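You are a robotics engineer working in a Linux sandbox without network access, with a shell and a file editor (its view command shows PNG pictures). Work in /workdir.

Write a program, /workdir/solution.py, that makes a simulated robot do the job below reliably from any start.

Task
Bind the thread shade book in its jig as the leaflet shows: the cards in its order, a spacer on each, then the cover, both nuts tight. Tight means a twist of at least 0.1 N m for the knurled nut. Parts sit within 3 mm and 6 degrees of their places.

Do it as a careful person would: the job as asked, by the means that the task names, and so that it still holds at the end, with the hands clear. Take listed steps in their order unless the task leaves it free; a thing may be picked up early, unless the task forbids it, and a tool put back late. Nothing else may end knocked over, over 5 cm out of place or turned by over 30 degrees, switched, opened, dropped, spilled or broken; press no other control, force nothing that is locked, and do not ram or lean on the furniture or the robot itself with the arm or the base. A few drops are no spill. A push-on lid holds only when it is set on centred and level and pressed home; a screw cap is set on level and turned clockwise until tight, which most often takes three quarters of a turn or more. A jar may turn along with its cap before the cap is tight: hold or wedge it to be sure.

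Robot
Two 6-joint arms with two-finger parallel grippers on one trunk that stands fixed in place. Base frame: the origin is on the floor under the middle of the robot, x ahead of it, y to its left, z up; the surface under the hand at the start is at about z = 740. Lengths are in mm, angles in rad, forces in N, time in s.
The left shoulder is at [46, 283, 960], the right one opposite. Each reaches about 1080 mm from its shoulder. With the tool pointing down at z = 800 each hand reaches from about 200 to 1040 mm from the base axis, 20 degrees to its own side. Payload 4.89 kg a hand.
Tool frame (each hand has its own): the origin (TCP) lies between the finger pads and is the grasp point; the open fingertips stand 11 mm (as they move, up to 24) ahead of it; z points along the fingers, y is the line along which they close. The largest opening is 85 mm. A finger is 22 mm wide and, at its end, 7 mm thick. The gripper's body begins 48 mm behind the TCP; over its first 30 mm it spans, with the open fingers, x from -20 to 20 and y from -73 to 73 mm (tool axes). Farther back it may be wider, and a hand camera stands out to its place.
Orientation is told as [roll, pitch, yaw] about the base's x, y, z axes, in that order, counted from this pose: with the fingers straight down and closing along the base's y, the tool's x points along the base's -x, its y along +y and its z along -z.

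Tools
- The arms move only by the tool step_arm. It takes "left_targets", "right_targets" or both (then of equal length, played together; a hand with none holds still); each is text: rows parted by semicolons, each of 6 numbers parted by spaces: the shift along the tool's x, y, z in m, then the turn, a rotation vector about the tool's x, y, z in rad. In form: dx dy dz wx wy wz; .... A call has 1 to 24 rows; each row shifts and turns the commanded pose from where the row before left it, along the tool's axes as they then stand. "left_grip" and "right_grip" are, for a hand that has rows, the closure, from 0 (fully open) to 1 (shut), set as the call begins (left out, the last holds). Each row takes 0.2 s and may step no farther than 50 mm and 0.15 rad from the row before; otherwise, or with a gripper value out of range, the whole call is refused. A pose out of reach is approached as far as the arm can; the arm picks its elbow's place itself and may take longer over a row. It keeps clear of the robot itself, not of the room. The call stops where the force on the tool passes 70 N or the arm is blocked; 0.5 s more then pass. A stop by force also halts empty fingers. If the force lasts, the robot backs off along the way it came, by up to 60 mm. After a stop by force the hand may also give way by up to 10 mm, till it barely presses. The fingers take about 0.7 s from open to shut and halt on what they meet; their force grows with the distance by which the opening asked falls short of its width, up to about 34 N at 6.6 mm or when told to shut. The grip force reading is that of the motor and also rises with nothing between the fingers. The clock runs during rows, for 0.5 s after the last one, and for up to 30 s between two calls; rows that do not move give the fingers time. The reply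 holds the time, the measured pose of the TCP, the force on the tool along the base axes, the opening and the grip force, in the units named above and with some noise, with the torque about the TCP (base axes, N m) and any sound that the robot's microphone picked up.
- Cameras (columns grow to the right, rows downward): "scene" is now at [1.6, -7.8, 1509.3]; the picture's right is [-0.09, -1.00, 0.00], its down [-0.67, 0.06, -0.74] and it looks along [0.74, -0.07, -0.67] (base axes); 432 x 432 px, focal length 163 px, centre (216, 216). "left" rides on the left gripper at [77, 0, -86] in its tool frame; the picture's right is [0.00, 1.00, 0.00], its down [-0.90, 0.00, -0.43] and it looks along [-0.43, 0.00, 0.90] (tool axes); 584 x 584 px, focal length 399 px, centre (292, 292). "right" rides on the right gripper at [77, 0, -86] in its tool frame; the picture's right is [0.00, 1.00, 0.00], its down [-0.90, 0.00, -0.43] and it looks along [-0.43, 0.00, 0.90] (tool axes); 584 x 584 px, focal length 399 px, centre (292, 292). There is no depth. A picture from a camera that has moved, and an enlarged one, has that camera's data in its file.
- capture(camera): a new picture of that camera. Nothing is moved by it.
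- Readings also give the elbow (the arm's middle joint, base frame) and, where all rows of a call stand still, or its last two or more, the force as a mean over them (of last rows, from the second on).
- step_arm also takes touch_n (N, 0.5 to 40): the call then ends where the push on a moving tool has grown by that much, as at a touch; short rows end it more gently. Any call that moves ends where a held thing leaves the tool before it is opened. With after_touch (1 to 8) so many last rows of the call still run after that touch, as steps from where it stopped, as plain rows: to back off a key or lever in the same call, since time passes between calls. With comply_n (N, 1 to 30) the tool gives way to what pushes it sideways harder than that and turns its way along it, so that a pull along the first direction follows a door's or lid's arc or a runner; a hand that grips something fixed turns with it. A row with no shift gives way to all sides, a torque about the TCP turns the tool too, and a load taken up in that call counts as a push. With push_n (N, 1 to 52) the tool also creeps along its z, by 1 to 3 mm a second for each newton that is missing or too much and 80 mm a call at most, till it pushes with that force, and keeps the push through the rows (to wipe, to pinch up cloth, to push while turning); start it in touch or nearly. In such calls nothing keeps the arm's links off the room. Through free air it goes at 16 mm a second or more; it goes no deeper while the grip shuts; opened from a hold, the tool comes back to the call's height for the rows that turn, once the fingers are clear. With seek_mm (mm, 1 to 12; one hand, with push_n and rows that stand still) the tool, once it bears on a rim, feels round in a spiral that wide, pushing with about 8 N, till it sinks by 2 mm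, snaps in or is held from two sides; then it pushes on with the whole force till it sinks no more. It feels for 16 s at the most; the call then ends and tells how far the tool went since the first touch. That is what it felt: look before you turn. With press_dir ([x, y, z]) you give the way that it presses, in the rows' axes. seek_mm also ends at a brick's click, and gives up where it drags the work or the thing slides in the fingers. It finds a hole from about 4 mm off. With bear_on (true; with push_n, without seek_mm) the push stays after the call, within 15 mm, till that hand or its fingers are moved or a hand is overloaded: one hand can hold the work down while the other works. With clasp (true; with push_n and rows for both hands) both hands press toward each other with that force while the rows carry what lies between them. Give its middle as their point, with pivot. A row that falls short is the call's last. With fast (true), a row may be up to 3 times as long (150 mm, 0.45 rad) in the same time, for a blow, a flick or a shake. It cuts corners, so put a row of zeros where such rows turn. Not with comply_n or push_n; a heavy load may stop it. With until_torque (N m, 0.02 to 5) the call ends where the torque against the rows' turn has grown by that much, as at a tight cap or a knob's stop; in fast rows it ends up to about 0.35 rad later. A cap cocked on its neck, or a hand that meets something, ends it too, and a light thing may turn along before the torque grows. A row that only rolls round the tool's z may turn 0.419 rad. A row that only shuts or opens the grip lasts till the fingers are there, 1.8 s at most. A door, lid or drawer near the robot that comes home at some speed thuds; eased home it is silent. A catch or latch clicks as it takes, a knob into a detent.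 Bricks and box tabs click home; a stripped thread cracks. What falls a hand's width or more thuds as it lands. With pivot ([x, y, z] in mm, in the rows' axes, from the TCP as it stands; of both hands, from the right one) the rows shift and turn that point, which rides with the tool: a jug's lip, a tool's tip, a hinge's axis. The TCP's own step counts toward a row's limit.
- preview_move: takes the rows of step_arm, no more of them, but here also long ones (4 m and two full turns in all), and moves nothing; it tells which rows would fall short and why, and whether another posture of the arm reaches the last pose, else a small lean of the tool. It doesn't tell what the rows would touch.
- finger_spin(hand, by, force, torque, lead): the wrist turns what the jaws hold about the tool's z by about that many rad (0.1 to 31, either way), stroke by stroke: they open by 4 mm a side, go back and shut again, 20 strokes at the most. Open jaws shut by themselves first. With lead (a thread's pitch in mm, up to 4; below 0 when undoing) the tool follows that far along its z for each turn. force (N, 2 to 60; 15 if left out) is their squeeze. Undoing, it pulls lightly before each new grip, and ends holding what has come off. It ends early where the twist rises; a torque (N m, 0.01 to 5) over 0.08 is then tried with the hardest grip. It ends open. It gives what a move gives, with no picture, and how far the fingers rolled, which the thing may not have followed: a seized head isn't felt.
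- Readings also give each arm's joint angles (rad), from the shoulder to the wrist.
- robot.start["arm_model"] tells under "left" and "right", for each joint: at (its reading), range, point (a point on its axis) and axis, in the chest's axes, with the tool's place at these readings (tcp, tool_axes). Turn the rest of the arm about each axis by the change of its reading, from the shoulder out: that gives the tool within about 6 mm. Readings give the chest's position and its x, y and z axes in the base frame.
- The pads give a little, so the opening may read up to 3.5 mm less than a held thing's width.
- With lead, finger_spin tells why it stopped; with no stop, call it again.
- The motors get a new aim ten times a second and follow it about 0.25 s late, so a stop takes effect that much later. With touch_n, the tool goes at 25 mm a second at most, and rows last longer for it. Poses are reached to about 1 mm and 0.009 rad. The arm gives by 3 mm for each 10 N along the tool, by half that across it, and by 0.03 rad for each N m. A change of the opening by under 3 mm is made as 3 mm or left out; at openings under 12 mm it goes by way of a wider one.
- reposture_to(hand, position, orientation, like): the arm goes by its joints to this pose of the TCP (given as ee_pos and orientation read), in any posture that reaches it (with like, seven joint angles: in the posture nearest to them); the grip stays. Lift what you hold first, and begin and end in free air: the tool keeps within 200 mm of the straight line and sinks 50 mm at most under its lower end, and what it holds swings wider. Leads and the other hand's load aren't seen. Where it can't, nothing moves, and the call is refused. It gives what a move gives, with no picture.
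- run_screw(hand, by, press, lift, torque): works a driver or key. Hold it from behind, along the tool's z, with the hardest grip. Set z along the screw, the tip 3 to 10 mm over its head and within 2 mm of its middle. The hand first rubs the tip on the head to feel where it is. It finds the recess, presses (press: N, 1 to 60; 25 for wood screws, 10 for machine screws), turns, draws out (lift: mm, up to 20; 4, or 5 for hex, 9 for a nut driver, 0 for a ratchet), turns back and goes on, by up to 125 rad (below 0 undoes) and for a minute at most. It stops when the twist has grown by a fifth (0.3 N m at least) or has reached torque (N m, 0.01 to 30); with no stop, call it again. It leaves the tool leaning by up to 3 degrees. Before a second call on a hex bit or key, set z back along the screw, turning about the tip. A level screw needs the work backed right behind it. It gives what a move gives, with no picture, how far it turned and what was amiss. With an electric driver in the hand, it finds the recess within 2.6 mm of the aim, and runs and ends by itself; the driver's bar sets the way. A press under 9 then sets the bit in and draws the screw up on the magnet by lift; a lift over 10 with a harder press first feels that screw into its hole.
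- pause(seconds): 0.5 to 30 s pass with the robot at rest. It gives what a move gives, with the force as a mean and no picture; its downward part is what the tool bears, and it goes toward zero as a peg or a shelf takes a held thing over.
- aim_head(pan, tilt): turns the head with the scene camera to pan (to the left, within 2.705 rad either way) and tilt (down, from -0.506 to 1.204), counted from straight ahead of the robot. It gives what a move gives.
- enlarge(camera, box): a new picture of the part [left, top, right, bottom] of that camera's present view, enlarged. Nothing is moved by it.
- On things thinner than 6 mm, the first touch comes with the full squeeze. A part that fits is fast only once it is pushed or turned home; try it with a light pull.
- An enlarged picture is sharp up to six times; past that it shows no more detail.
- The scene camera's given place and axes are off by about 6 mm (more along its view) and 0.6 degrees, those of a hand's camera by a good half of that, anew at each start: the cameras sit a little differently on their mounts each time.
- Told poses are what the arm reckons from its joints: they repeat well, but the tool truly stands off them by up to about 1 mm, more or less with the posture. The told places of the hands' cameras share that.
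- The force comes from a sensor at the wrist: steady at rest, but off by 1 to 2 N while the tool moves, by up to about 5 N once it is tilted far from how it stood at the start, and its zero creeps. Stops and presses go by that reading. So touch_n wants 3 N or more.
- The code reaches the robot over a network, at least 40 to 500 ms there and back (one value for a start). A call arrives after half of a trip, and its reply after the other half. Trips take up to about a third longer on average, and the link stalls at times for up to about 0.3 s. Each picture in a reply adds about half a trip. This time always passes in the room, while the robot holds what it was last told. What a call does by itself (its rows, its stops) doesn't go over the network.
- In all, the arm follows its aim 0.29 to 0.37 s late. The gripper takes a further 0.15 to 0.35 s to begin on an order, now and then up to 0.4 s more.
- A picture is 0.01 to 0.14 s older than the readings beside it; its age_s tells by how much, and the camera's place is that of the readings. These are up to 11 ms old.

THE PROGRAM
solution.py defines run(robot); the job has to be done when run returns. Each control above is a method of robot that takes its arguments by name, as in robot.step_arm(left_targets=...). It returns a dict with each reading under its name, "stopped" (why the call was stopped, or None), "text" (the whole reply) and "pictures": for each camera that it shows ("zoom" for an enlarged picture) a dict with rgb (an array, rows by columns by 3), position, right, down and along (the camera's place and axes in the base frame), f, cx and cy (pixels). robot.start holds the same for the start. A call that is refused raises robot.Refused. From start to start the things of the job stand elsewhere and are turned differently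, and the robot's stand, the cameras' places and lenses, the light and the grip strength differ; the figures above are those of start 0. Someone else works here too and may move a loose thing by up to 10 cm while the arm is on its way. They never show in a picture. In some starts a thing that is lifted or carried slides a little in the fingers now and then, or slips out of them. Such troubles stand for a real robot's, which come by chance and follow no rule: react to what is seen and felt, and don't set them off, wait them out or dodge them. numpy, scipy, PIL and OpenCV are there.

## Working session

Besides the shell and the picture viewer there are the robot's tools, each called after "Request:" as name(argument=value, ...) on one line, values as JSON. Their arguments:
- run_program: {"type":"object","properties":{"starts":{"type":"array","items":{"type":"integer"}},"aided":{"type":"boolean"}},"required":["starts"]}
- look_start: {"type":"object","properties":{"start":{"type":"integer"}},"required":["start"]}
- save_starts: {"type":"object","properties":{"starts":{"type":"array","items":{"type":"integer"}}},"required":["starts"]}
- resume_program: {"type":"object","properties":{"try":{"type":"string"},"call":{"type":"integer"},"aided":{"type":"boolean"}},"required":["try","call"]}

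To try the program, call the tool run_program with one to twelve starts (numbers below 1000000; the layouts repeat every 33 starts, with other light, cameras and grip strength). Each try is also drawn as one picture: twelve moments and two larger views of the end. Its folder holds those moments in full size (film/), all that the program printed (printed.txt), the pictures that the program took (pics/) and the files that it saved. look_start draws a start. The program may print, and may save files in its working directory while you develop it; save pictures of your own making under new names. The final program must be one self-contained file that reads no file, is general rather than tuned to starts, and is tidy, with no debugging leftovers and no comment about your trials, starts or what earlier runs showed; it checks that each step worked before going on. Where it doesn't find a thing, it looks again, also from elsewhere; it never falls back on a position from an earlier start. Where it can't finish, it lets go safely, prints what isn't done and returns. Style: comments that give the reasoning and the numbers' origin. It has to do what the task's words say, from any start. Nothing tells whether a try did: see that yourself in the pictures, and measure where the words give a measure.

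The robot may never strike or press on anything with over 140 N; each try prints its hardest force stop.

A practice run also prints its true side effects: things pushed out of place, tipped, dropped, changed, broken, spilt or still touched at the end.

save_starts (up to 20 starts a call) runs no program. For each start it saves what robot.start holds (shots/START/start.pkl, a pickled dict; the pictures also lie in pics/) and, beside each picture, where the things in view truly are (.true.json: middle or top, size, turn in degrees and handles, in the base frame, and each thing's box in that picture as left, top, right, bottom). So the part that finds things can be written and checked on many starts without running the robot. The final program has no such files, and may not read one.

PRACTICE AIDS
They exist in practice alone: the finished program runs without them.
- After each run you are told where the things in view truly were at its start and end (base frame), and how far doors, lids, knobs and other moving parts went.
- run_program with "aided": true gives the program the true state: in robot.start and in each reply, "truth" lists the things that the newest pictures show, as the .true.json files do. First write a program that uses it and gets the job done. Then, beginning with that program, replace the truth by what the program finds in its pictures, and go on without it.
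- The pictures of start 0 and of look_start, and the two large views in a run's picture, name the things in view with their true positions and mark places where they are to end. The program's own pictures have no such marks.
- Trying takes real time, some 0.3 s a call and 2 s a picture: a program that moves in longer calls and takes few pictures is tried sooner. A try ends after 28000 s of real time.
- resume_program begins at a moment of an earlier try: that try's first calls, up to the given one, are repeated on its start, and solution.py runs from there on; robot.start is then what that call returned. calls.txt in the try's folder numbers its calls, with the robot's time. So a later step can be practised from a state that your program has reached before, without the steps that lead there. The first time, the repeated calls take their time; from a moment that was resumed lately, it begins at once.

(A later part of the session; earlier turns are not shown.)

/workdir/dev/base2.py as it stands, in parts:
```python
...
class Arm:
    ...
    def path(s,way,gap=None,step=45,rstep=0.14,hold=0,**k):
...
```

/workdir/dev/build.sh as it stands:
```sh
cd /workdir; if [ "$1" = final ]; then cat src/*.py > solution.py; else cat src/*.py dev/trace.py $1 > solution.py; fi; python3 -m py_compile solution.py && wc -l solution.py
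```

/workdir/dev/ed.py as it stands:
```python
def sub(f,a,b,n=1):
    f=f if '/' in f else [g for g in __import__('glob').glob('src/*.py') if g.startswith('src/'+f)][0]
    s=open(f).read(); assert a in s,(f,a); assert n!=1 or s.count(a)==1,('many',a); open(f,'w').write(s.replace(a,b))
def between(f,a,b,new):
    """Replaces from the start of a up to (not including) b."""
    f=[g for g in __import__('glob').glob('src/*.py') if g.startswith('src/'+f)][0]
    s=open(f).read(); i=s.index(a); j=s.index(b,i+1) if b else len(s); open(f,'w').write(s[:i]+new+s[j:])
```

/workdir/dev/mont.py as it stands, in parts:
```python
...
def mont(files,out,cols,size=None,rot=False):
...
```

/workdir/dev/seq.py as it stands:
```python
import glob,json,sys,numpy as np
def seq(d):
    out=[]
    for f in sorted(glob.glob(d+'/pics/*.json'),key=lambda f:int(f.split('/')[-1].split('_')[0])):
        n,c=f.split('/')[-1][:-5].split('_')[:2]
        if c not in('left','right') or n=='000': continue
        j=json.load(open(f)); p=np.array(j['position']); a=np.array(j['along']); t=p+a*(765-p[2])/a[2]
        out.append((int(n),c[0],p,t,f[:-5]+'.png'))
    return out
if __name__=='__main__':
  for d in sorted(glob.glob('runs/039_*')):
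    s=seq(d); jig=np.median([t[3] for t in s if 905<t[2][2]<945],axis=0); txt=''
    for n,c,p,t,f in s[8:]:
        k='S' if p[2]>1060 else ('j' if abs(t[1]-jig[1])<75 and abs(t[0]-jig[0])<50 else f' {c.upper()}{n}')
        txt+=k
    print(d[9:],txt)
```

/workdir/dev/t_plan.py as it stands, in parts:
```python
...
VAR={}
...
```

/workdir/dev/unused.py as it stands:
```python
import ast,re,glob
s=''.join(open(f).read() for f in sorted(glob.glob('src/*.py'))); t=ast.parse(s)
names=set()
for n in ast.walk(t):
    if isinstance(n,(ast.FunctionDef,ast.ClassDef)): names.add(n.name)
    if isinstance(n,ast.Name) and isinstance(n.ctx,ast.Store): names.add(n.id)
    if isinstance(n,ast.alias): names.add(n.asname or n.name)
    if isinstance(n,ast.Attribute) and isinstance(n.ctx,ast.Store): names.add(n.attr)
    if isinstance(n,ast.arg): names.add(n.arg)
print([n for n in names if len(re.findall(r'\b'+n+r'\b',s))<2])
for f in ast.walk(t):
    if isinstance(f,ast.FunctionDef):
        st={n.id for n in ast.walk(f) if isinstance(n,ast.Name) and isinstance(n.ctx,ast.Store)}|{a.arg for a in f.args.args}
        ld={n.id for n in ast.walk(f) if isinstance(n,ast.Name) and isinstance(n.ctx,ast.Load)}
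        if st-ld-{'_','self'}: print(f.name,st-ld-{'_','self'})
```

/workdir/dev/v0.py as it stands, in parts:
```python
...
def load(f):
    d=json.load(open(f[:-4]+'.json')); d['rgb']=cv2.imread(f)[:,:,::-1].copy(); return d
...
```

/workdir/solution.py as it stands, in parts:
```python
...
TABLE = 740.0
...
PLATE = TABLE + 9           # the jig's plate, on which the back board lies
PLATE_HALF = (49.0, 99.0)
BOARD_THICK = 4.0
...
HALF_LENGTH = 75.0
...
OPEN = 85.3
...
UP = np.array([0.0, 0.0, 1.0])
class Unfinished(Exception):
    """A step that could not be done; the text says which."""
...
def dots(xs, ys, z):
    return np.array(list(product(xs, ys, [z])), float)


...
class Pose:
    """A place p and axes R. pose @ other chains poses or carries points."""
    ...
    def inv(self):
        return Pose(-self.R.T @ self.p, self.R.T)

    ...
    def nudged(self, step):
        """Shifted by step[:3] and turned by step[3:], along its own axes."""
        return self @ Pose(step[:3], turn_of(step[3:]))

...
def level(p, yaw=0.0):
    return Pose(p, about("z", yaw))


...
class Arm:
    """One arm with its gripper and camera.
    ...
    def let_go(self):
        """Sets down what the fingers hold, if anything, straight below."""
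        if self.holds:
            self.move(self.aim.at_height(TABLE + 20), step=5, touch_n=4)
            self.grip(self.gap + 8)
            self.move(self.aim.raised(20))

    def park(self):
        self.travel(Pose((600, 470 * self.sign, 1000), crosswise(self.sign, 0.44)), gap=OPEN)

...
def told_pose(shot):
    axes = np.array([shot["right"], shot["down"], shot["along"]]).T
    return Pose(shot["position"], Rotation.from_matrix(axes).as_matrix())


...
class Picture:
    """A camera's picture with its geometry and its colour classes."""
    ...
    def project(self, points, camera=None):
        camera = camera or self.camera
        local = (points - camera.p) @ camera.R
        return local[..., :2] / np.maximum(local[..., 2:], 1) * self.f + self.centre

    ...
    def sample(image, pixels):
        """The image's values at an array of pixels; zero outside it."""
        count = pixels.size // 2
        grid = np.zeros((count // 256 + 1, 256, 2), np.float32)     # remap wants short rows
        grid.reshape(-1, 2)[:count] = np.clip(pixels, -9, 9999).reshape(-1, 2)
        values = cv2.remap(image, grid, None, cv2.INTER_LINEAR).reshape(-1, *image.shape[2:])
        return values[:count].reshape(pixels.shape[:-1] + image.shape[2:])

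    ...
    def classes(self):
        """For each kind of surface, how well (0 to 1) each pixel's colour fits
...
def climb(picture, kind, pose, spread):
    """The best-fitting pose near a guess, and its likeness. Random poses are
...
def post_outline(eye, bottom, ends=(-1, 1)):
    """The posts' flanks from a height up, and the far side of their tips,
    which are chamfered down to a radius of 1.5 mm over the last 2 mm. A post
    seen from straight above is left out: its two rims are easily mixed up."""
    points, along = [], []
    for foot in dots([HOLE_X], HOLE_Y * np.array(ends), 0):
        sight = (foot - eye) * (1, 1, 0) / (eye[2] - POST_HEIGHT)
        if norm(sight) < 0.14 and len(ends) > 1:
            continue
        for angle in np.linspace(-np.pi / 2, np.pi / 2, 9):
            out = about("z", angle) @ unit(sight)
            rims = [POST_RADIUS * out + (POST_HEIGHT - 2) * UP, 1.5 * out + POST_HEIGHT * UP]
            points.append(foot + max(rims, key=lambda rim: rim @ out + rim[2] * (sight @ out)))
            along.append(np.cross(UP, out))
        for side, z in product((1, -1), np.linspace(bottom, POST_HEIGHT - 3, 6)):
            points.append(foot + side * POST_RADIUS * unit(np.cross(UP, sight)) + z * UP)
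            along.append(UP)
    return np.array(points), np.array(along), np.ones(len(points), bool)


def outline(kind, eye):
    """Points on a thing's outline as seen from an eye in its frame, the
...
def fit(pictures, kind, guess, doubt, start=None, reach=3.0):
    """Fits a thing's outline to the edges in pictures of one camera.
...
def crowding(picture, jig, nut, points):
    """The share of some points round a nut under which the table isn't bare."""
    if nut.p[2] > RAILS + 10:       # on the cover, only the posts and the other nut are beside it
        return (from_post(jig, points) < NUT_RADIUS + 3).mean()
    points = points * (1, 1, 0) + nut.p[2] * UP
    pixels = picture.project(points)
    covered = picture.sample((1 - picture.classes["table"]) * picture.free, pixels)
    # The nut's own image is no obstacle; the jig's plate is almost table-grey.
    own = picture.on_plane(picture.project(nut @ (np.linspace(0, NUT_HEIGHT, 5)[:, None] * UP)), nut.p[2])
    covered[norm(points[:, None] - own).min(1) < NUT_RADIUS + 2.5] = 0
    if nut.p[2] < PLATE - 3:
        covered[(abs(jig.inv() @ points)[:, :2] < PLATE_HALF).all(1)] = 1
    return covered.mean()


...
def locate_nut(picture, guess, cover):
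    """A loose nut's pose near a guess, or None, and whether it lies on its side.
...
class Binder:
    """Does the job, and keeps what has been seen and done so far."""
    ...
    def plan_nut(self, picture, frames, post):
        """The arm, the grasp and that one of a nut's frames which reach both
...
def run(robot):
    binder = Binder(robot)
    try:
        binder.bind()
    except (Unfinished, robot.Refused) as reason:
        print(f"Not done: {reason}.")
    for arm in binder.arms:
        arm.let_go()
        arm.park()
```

View /tmp/m.png

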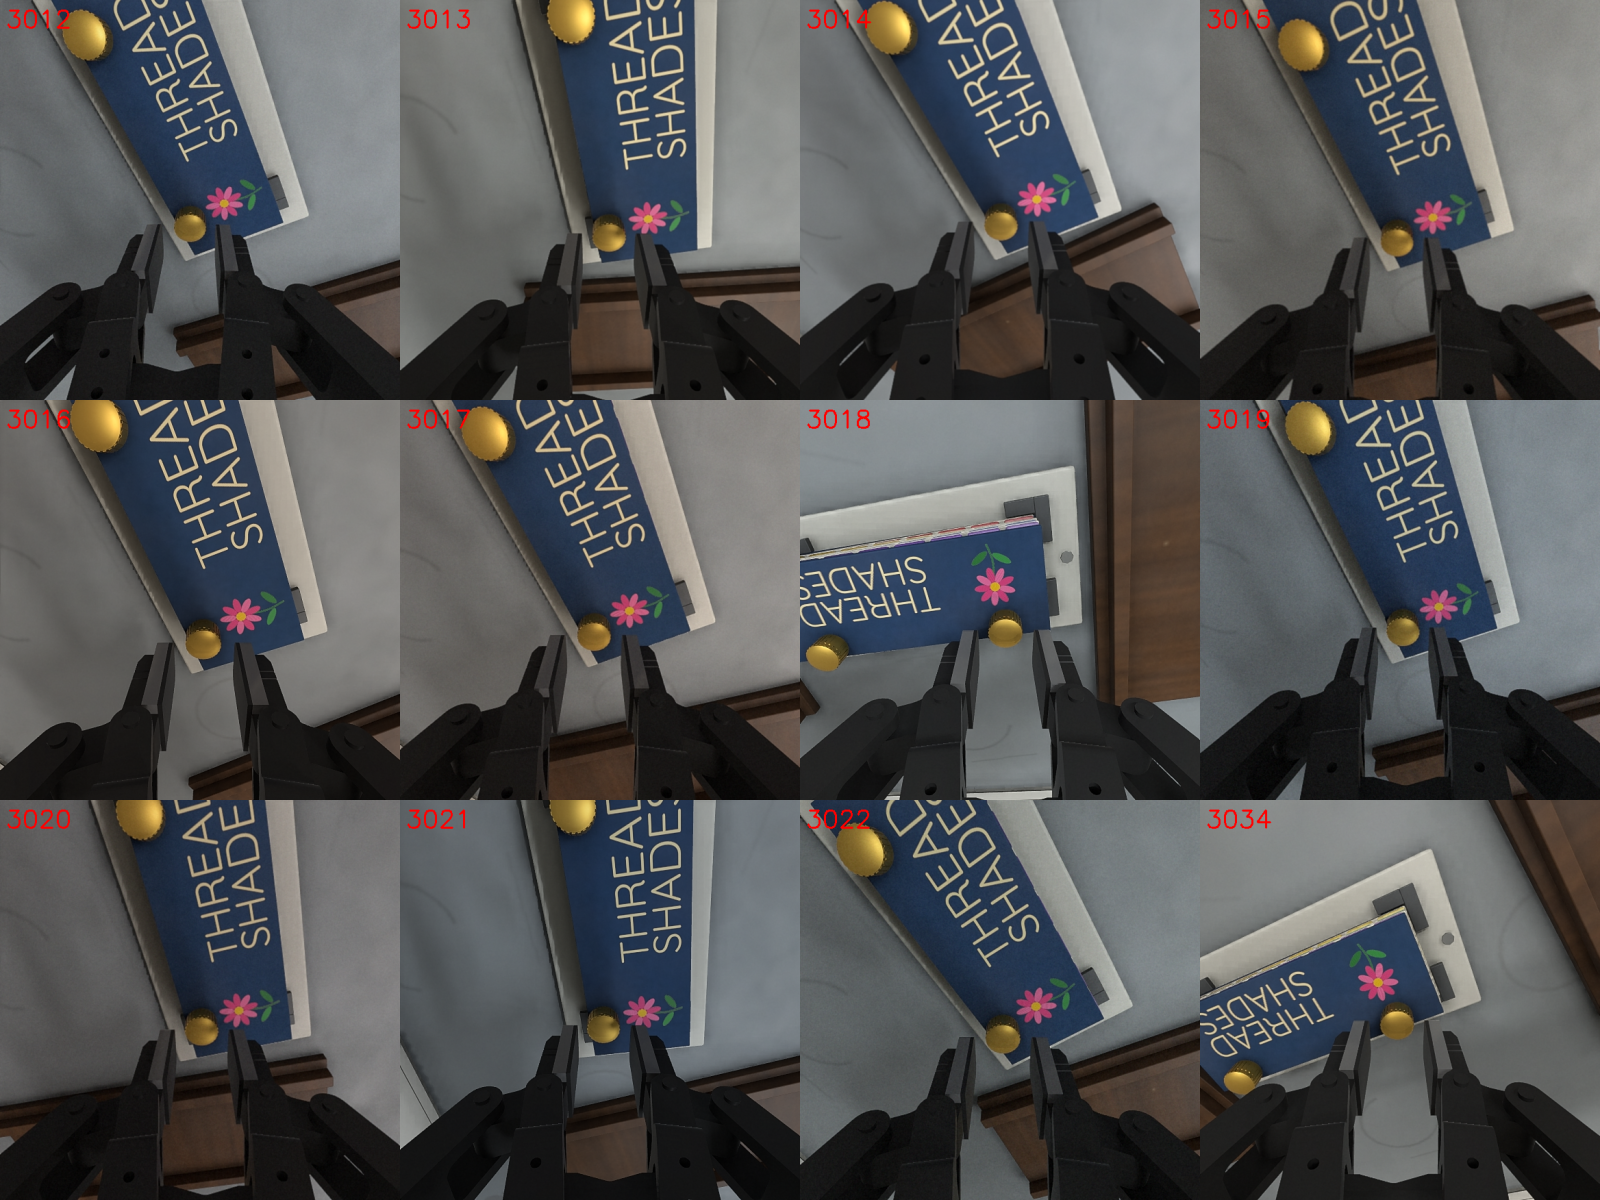

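```bash
cd /workdir; cat > /tmp/a.py <<'E'
import sys,cv2,glob; sys.path.insert(0,'dev'); from seq import seq; from mont import mont
def show(spec,out):
    ims=[]
    for s,lo,hi in spec:
        for n,c,p,t,f in seq(f'runs/039_start{s}'):
            if lo<=n<=hi and p[2]<1060:
                im=cv2.imread(f); cv2.putText(im,f'{s}:{n}',(8,40),0,1.3,(0,0,255),3); ims.append(im)
    mont(ims,out,6,310); print(len(ims))
show([(3014,273,317),(3014,427,457),(3034,171,209),(3034,385,435)],'/tmp/m.png')
show([(3021,365,455),(3022,335,450)],'/tmp/n.png')
E
python3 /tmp/a.py
```

```text
17
28
```

View /tmp/m.png

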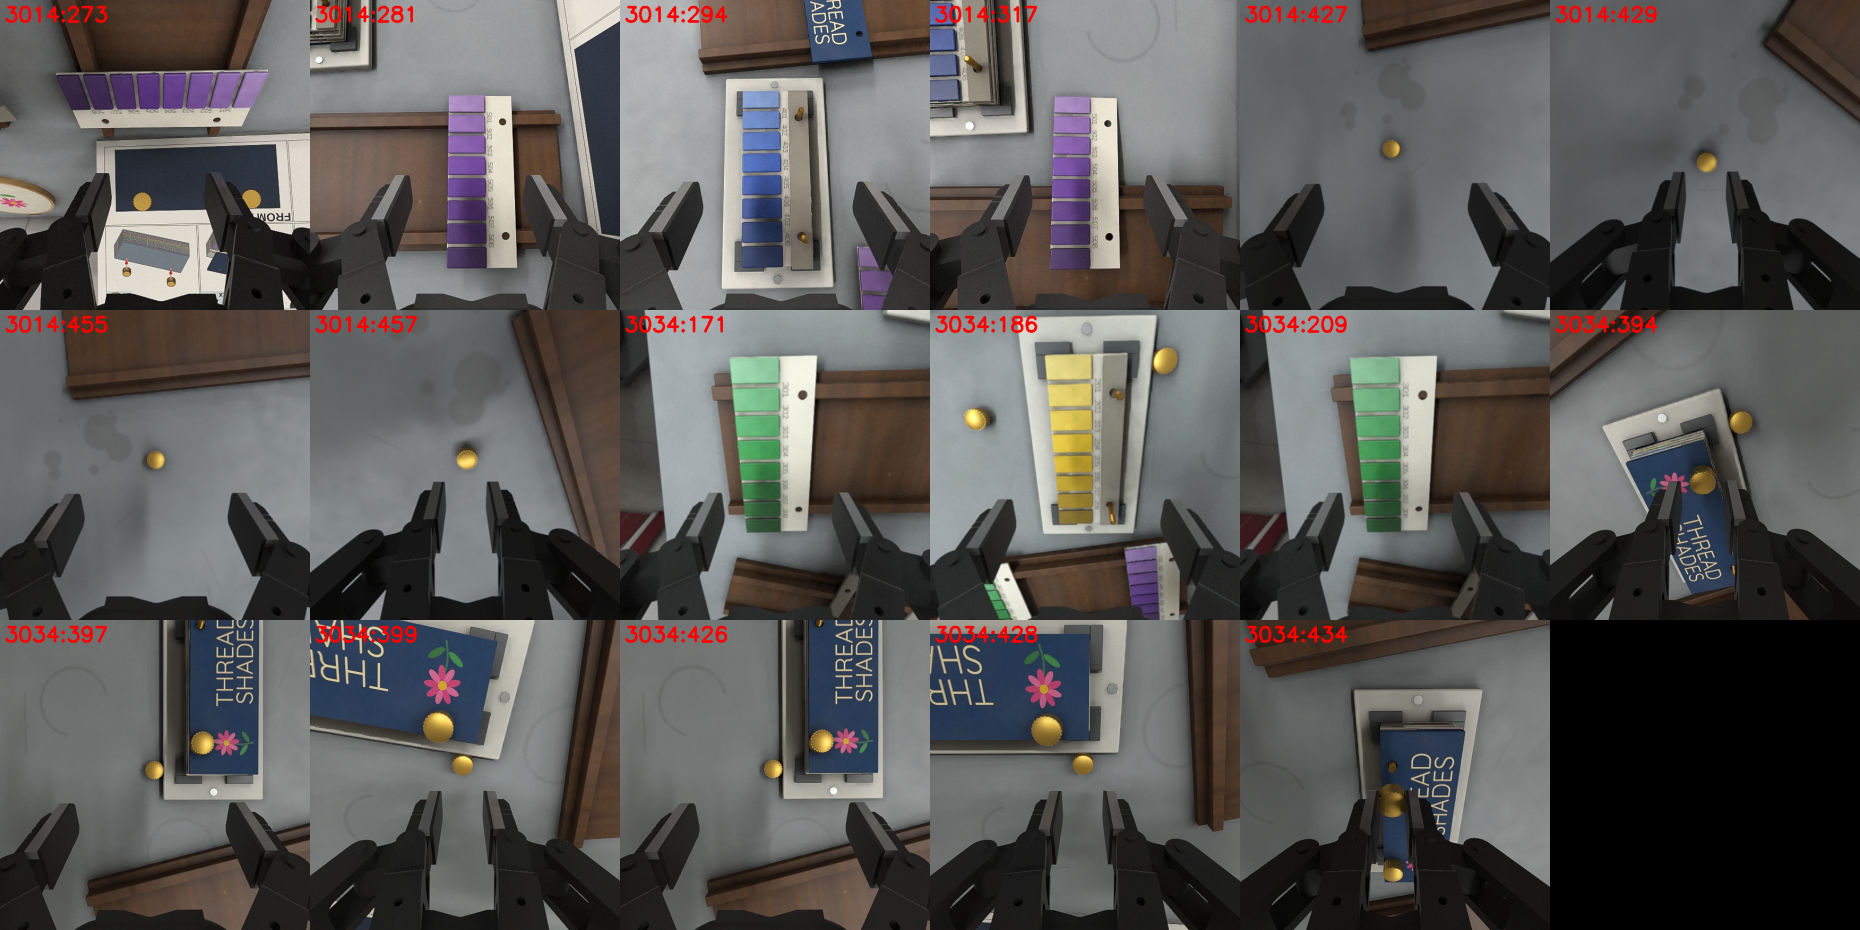

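View /tmp/n.png

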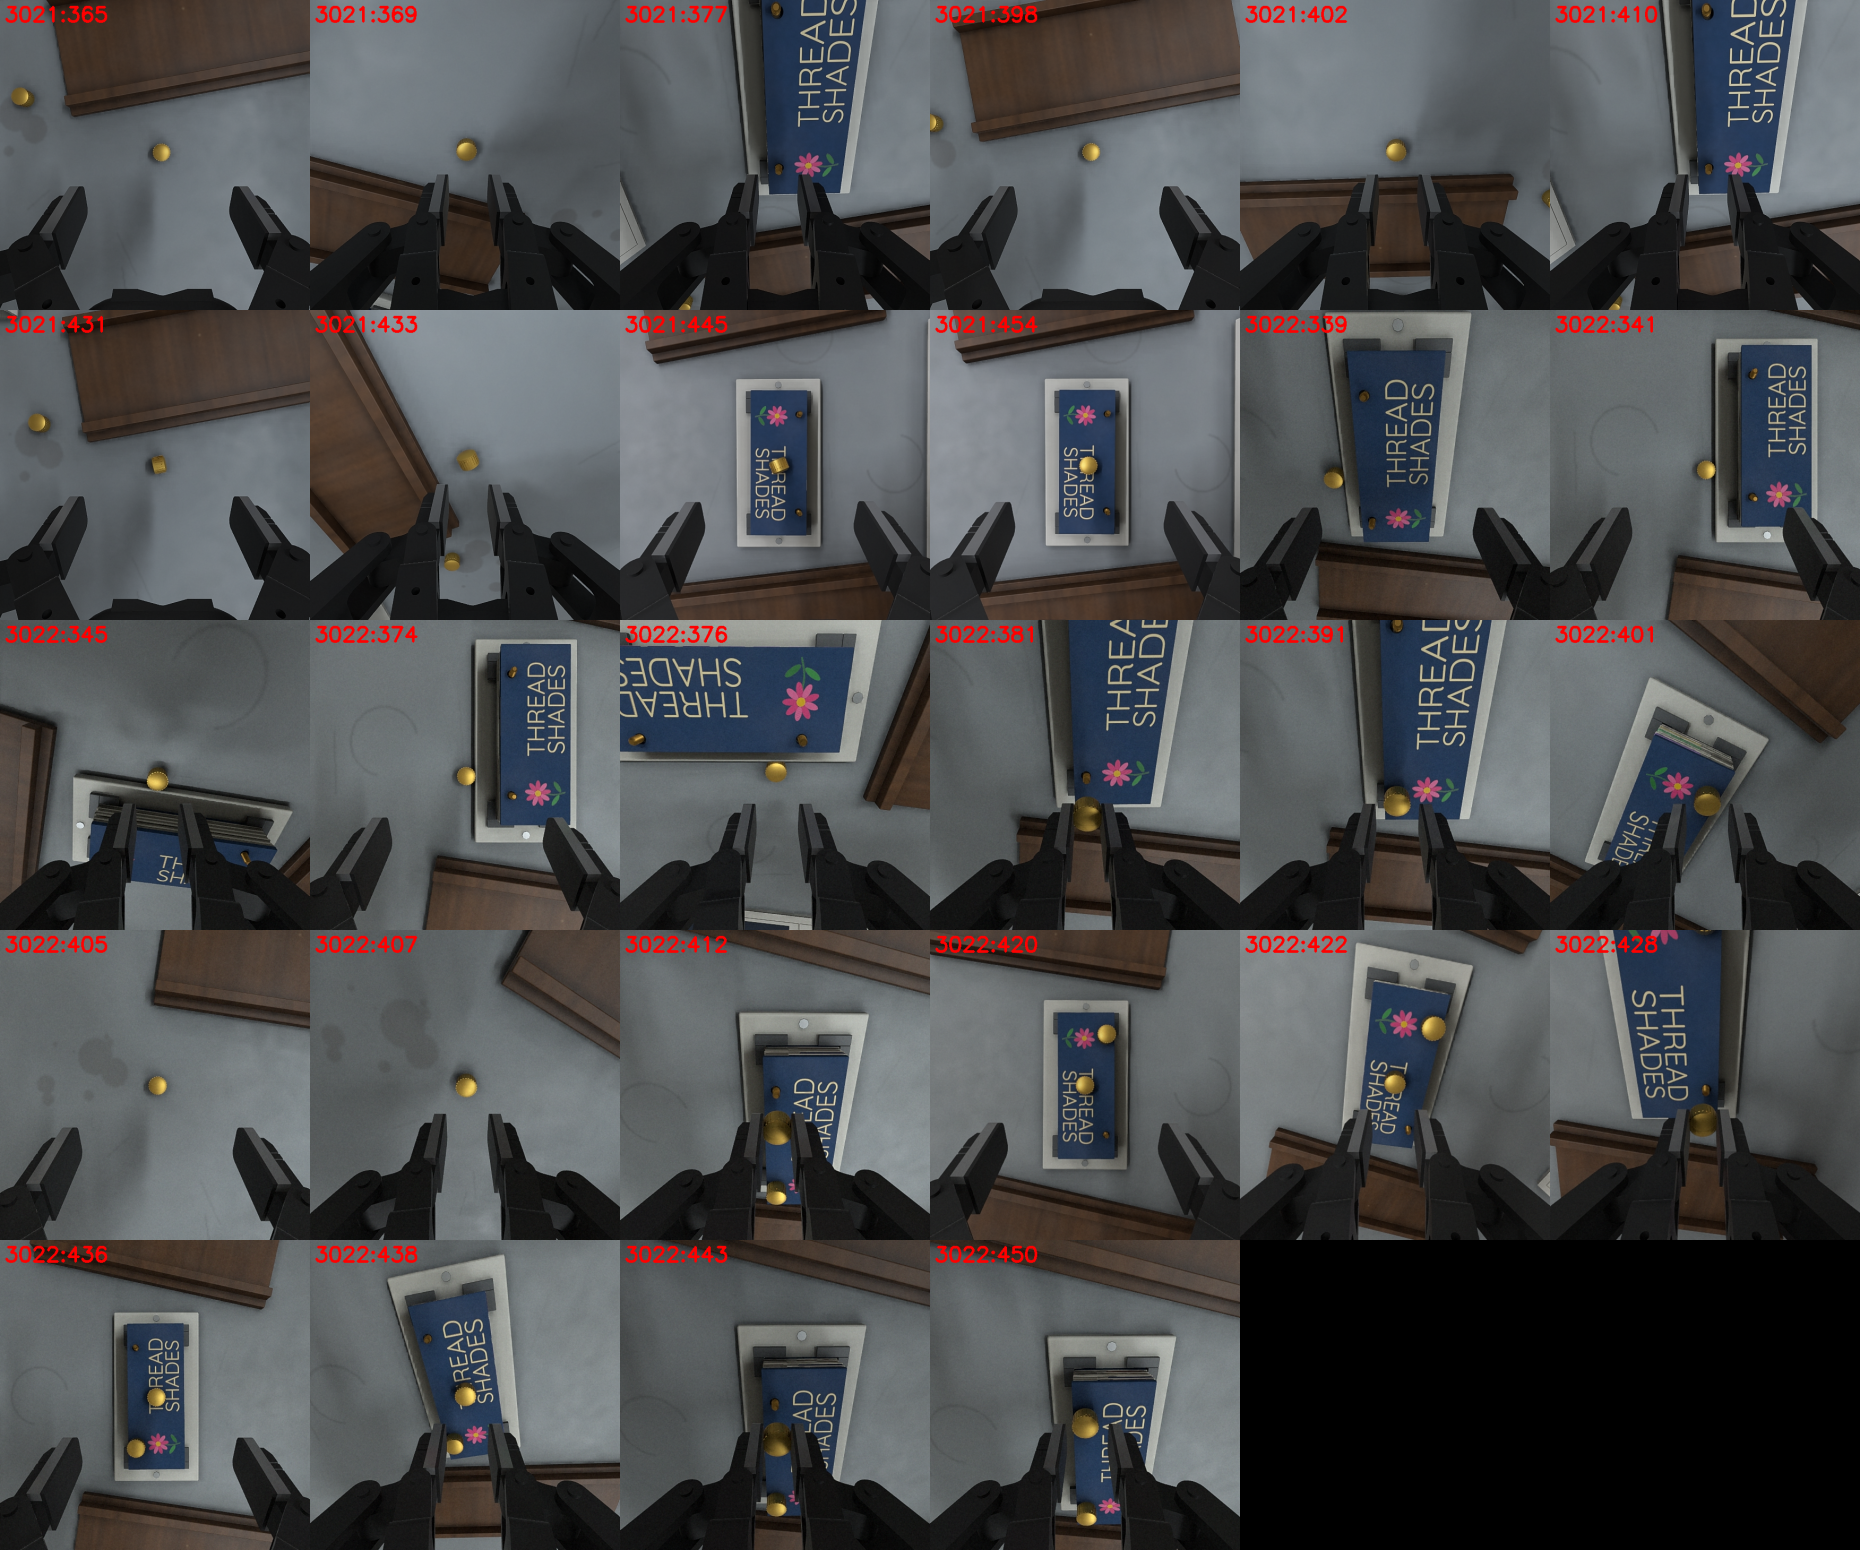

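```bash
cd /workdir; cp -r src dev/src_039; cp solution.py dev/solution_039.py; cat > dev/t_plate.py <<'E'
exec(open('dev/off.py').read())
import json
from seq import seq
class R0: start=pickle.load(open('runs/008_start6/log.pkl','rb'))[2]
def shot(f):
    s=json.load(open(f[:-4]+'.json')); s['rgb']=cv2.imread(f)[:,:,::-1]; return s
def case(run,n,jxy,nxy):
    B=Binder(R0); arm=B.working=B.arms[0]; S=seq('runs/'+run); F={s[0]:s[4] for s in S}
    def pic(f,white=None,c=Pose()):
        s=shot(f); return Picture(s,white,c,told_pose(s)@arm.mount.inv(),OPEN)
    white=pic(S[0][4]).white; pictures=[pic(s[4],white) for s in S[1:5]]; jig=level((*jxy,PLATE))
    doubt = np.r_[10, 10, 0.4, 0.002, 0.002, 0.05, 4, 4, 6, 0.01, 0.01, 0.01]
    corners = dots((-29, 29), (-HALF_LENGTH, HALF_LENGTH), BOARD_THICK)
    shown = [p.project(climb(p, "jig", jig, (8, 8, 5, 0, 0, 0.03))[0] @ corners) for p in pictures]
    def cost(steps):
        pose, change = jig.nudged((steps * doubt)[:6]), (steps * doubt)[6:]
        return np.r_[np.ravel([p.project(pose @ corners, p.camera.nudged(change)) - u for p, u in zip(pictures, shown)]) / 3, steps]
    r=fit(pictures,"jig",jig,doubt,least_squares(cost,np.zeros(12),loss="soft_l1").x,reach=4)
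    jig=level(r.pose.p,r.pose.yaw); B.jig={a:jig for a in B.arms}; p=pic(F[n],white,r.correction)
    nut,_=locate_nut(p,level((*nxy,TABLE)),780)
    print(run,round(r.share,2),jig.p,nut.p,'in jig',jig.inv()@nut.p)
    pts=jig@dots(np.arange(46,60),[(jig.inv()@nut.p)[1]-18],0)*(1,1,0)+TABLE*UP
    print(' not table from x=46:',p.sample(1-p.classes['table'],p.project(pts)))
    frames=[level(nut.p,jig.yaw+y) for y in np.radians(np.arange(0,360,10))]
    a,g,f=B.plan_nut(p,frames,'right post'); print(' plan',a.side,round(np.pi-g.tilt,2),g.p,round(np.degrees(f.yaw-jig.yaw)))
case('039_start3034',397,(811,80),(870,150)); case('039_start3022',341,(811,80),(870,108)); case('039_start3022',374,(811,80),(870,108))
E
python3 dev/t_plate.py
cat > /tmp/e.py <<'E'
exec(open('dev/ed.py').read())
sub('6','''    if nut.p[2] < PLATE - 3:
        covered[(abs(jig.inv() @ points)[:, :2] < PLATE_HALF).all(1)] = 1
''','''    if nut.p[2] < PLATE - 3:        # it must count for more than its shadow does
        covered[(abs(jig.inv() @ points)[:, :2] < PLATE_HALF).all(1)] = 3
''')
E
python3 /tmp/e.py; echo; python3 dev/t_plate.py
```

```text
039_start3034 0.91 [810.38  80.22 749.08] [869.07 150.57 740.  ] in jig [58.78 70.28 -9.08]
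 not table from x=46: [1.   1.   1.   1.   1.   1.   1.   0.93 0.04 0.   0.   0.   0.   0.  ]
 plan left 0.0 [ 4.    0.   27.42] 10
039_start3022 0.95 [810.69  80.04 749.  ] [869.76 108.58 740.  ] in jig [59.03 28.63 -9.  ]
 not table from x=46: [1.   1.   1.   1.   1.   1.   1.   0.67 0.   0.   0.   0.   0.   0.  ]
 plan left 0.0 [-4.    0.   27.42] -170
039_start3022 0.95 [810.69  80.04 749.  ] [869.27 114.45 740.  ] in jig [58.53 34.5  -9.  ]
 not table from x=46: [1.   1.   1.   1.   1.   1.   1.   0.57 0.   0.   0.   0.   0.   0.  ]
 plan left 0.0 [ 4.    0.   27.42] 0

039_start3034 0.91 [810.38  80.22 749.08] [869.07 150.57 740.  ] in jig [58.78 70.28 -9.08]
 not table from x=46: [1.   1.   1.   1.   1.   1.   1.   0.93 0.04 0.   0.   0.   0.   0.  ]
 plan left 0.0 [ 4.    0.   27.42] 0
039_start3022 0.95 [810.69  80.04 749.  ] [869.76 108.58 740.  ] in jig [59.03 28.63 -9.  ]
 not table from x=46: [1.   1.   1.   1.   1.   1.   1.   0.67 0.   0.   0.   0.   0.   0.  ]
 plan left 0.0 [ 4.    0.   27.42] 0
039_start3022 0.95 [810.69  80.04 749.  ] [869.27 114.45 740.  ] in jig [58.53 34.5  -9.  ]
 not table from x=46: [1.   1.   1.   1.   1.   1.   1.   0.57 0.   0.   0.   0.   0.   0.  ]
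 plan left 0.0 [ 4.    0.   27.42] 0
```

```bash
cd /workdir; cat > /tmp/e.py <<'E'
exec(open('dev/ed.py').read())
sub('6','''    if nut.p[2] < PLATE - 3:        # it must count for more than its shadow does
''','''    if nut.p[2] < PLATE - 3:        # the plate must count for more than the shadow beside it
''')
sub('6','''        print(f"Not done: {reason}.")
    for arm in binder.arms:
        arm.let_go()
        arm.park()''','''        missing = ", ".join(f"{count} {kind}" for kind, count in binder.needed.items() if count)
        print(f"Not done: {reason}. Parts not bound in: {missing or 'none'}.")
    finally:
        for arm in binder.arms:
            arm.let_go()
            arm.park()''')
sub('4','return np.array(points), np.array(along), np.ones(len(points), bool)','return np.reshape(points, (-1, 3)), np.reshape(along, (-1, 3)), np.ones(len(points), bool)')
E
python3 /tmp/e.py; python3 dev/unused.py; awk 'length>120' src/*.py
python3 - <<'E'
s=open('dev/t_plan.py').read()
a=s.index('VAR={}'); b=s.index('def one')
s=s[:a]+'''VAR={}
for name,d in (('old','dev/src_039'),('new','src')):
    ns={}; exec(''.join(open(f).read() for f in sorted(glob.glob(d+'/*.py'))),ns); ns['Pose']=Pose; VAR[name]=ns['Binder'].plan_nut
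'''+s[b:]
open('dev/t_plan.py','w').write(s)
E
time timeout 400 python3 dev/t_plan.py; sh dev/build.sh final; diff dev/solution_039.py solution.py
python3 - <<'E'
import pickle,importlib.util,numpy as np
spec=importlib.util.spec_from_file_location('s','solution.py'); m=importlib.util.module_from_spec(spec); spec.loader.exec_module(m)
print([a.shape for a in m.outline('jig',np.array([20.,0,500]))])
class R:
    start=pickle.load(open('runs/008_start6/log.pkl','rb'))[2]
    class Refused(Exception): pass
def boom(self): raise m.Unfinished('the jig was not found')
m.Binder.bind=boom; m.Arm.park=lambda self: print('park',self.side)
m.run(R)
E
```

```text
['__matmul__']
81
034_start1985 306 [792. 190.] l lean 0.00 x  4.0 yaw  1.56 | l lean 0.00 x -4.0 yaw -1.58
034_start1986 322 [741. 213.] l lean 0.00 x  0.0 yaw  1.03 | l lean 0.00 x  0.0 yaw -0.54
035_start2027 352 [939. 149.] l lean 0.20 x  2.5 yaw  2.26 | l lean 0.20 x  2.5 yaw -2.62
038_start3008 331 [792. 190.] l lean 0.00 x  4.0 yaw  1.57 | l lean 0.00 x -4.0 yaw -1.57
038_start3009 346 [741. 214.] l lean 0.00 x  0.0 yaw  1.03 | l lean 0.00 x  0.0 yaw -0.54
1688 solution.py
618c618
<     return np.array(points), np.array(along), np.ones(len(points), bool)
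---
>     return np.reshape(points, (-1, 3)), np.reshape(along, (-1, 3)), np.ones(len(points), bool)
853,854c853,854
<     if nut.p[2] < PLATE - 3:
<         covered[(abs(jig.inv() @ points)[:, :2] < PLATE_HALF).all(1)] = 1
---
>     if nut.p[2] < PLATE - 3:        # the plate must count for more than the shadow beside it
>         covered[(abs(jig.inv() @ points)[:, :2] < PLATE_HALF).all(1)] = 3
1683,1686c1683,1688
<         print(f"Not done: {reason}.")
<     for arm in binder.arms:
<         arm.let_go()
<         arm.park()
---
>         missing = ", ".join(f"{count} {kind}" for kind, count in binder.needed.items() if count)
>         print(f"Not done: {reason}. Parts not bound in: {missing or 'none'}.")
>     finally:
>         for arm in binder.arms:
>             arm.let_go()
>             arm.park()
[(56, 3), (56, 3), (56,)]
Not done: the jig was not found. Parts not bound in: 5 spacer, 1 cover, 1 red, 1 yellow, 1 green, 1 blue, 1 purple, 2 nut.
park left
park right
real	0m54.557s
user	1m39.148s
sys	0m1.550s
```

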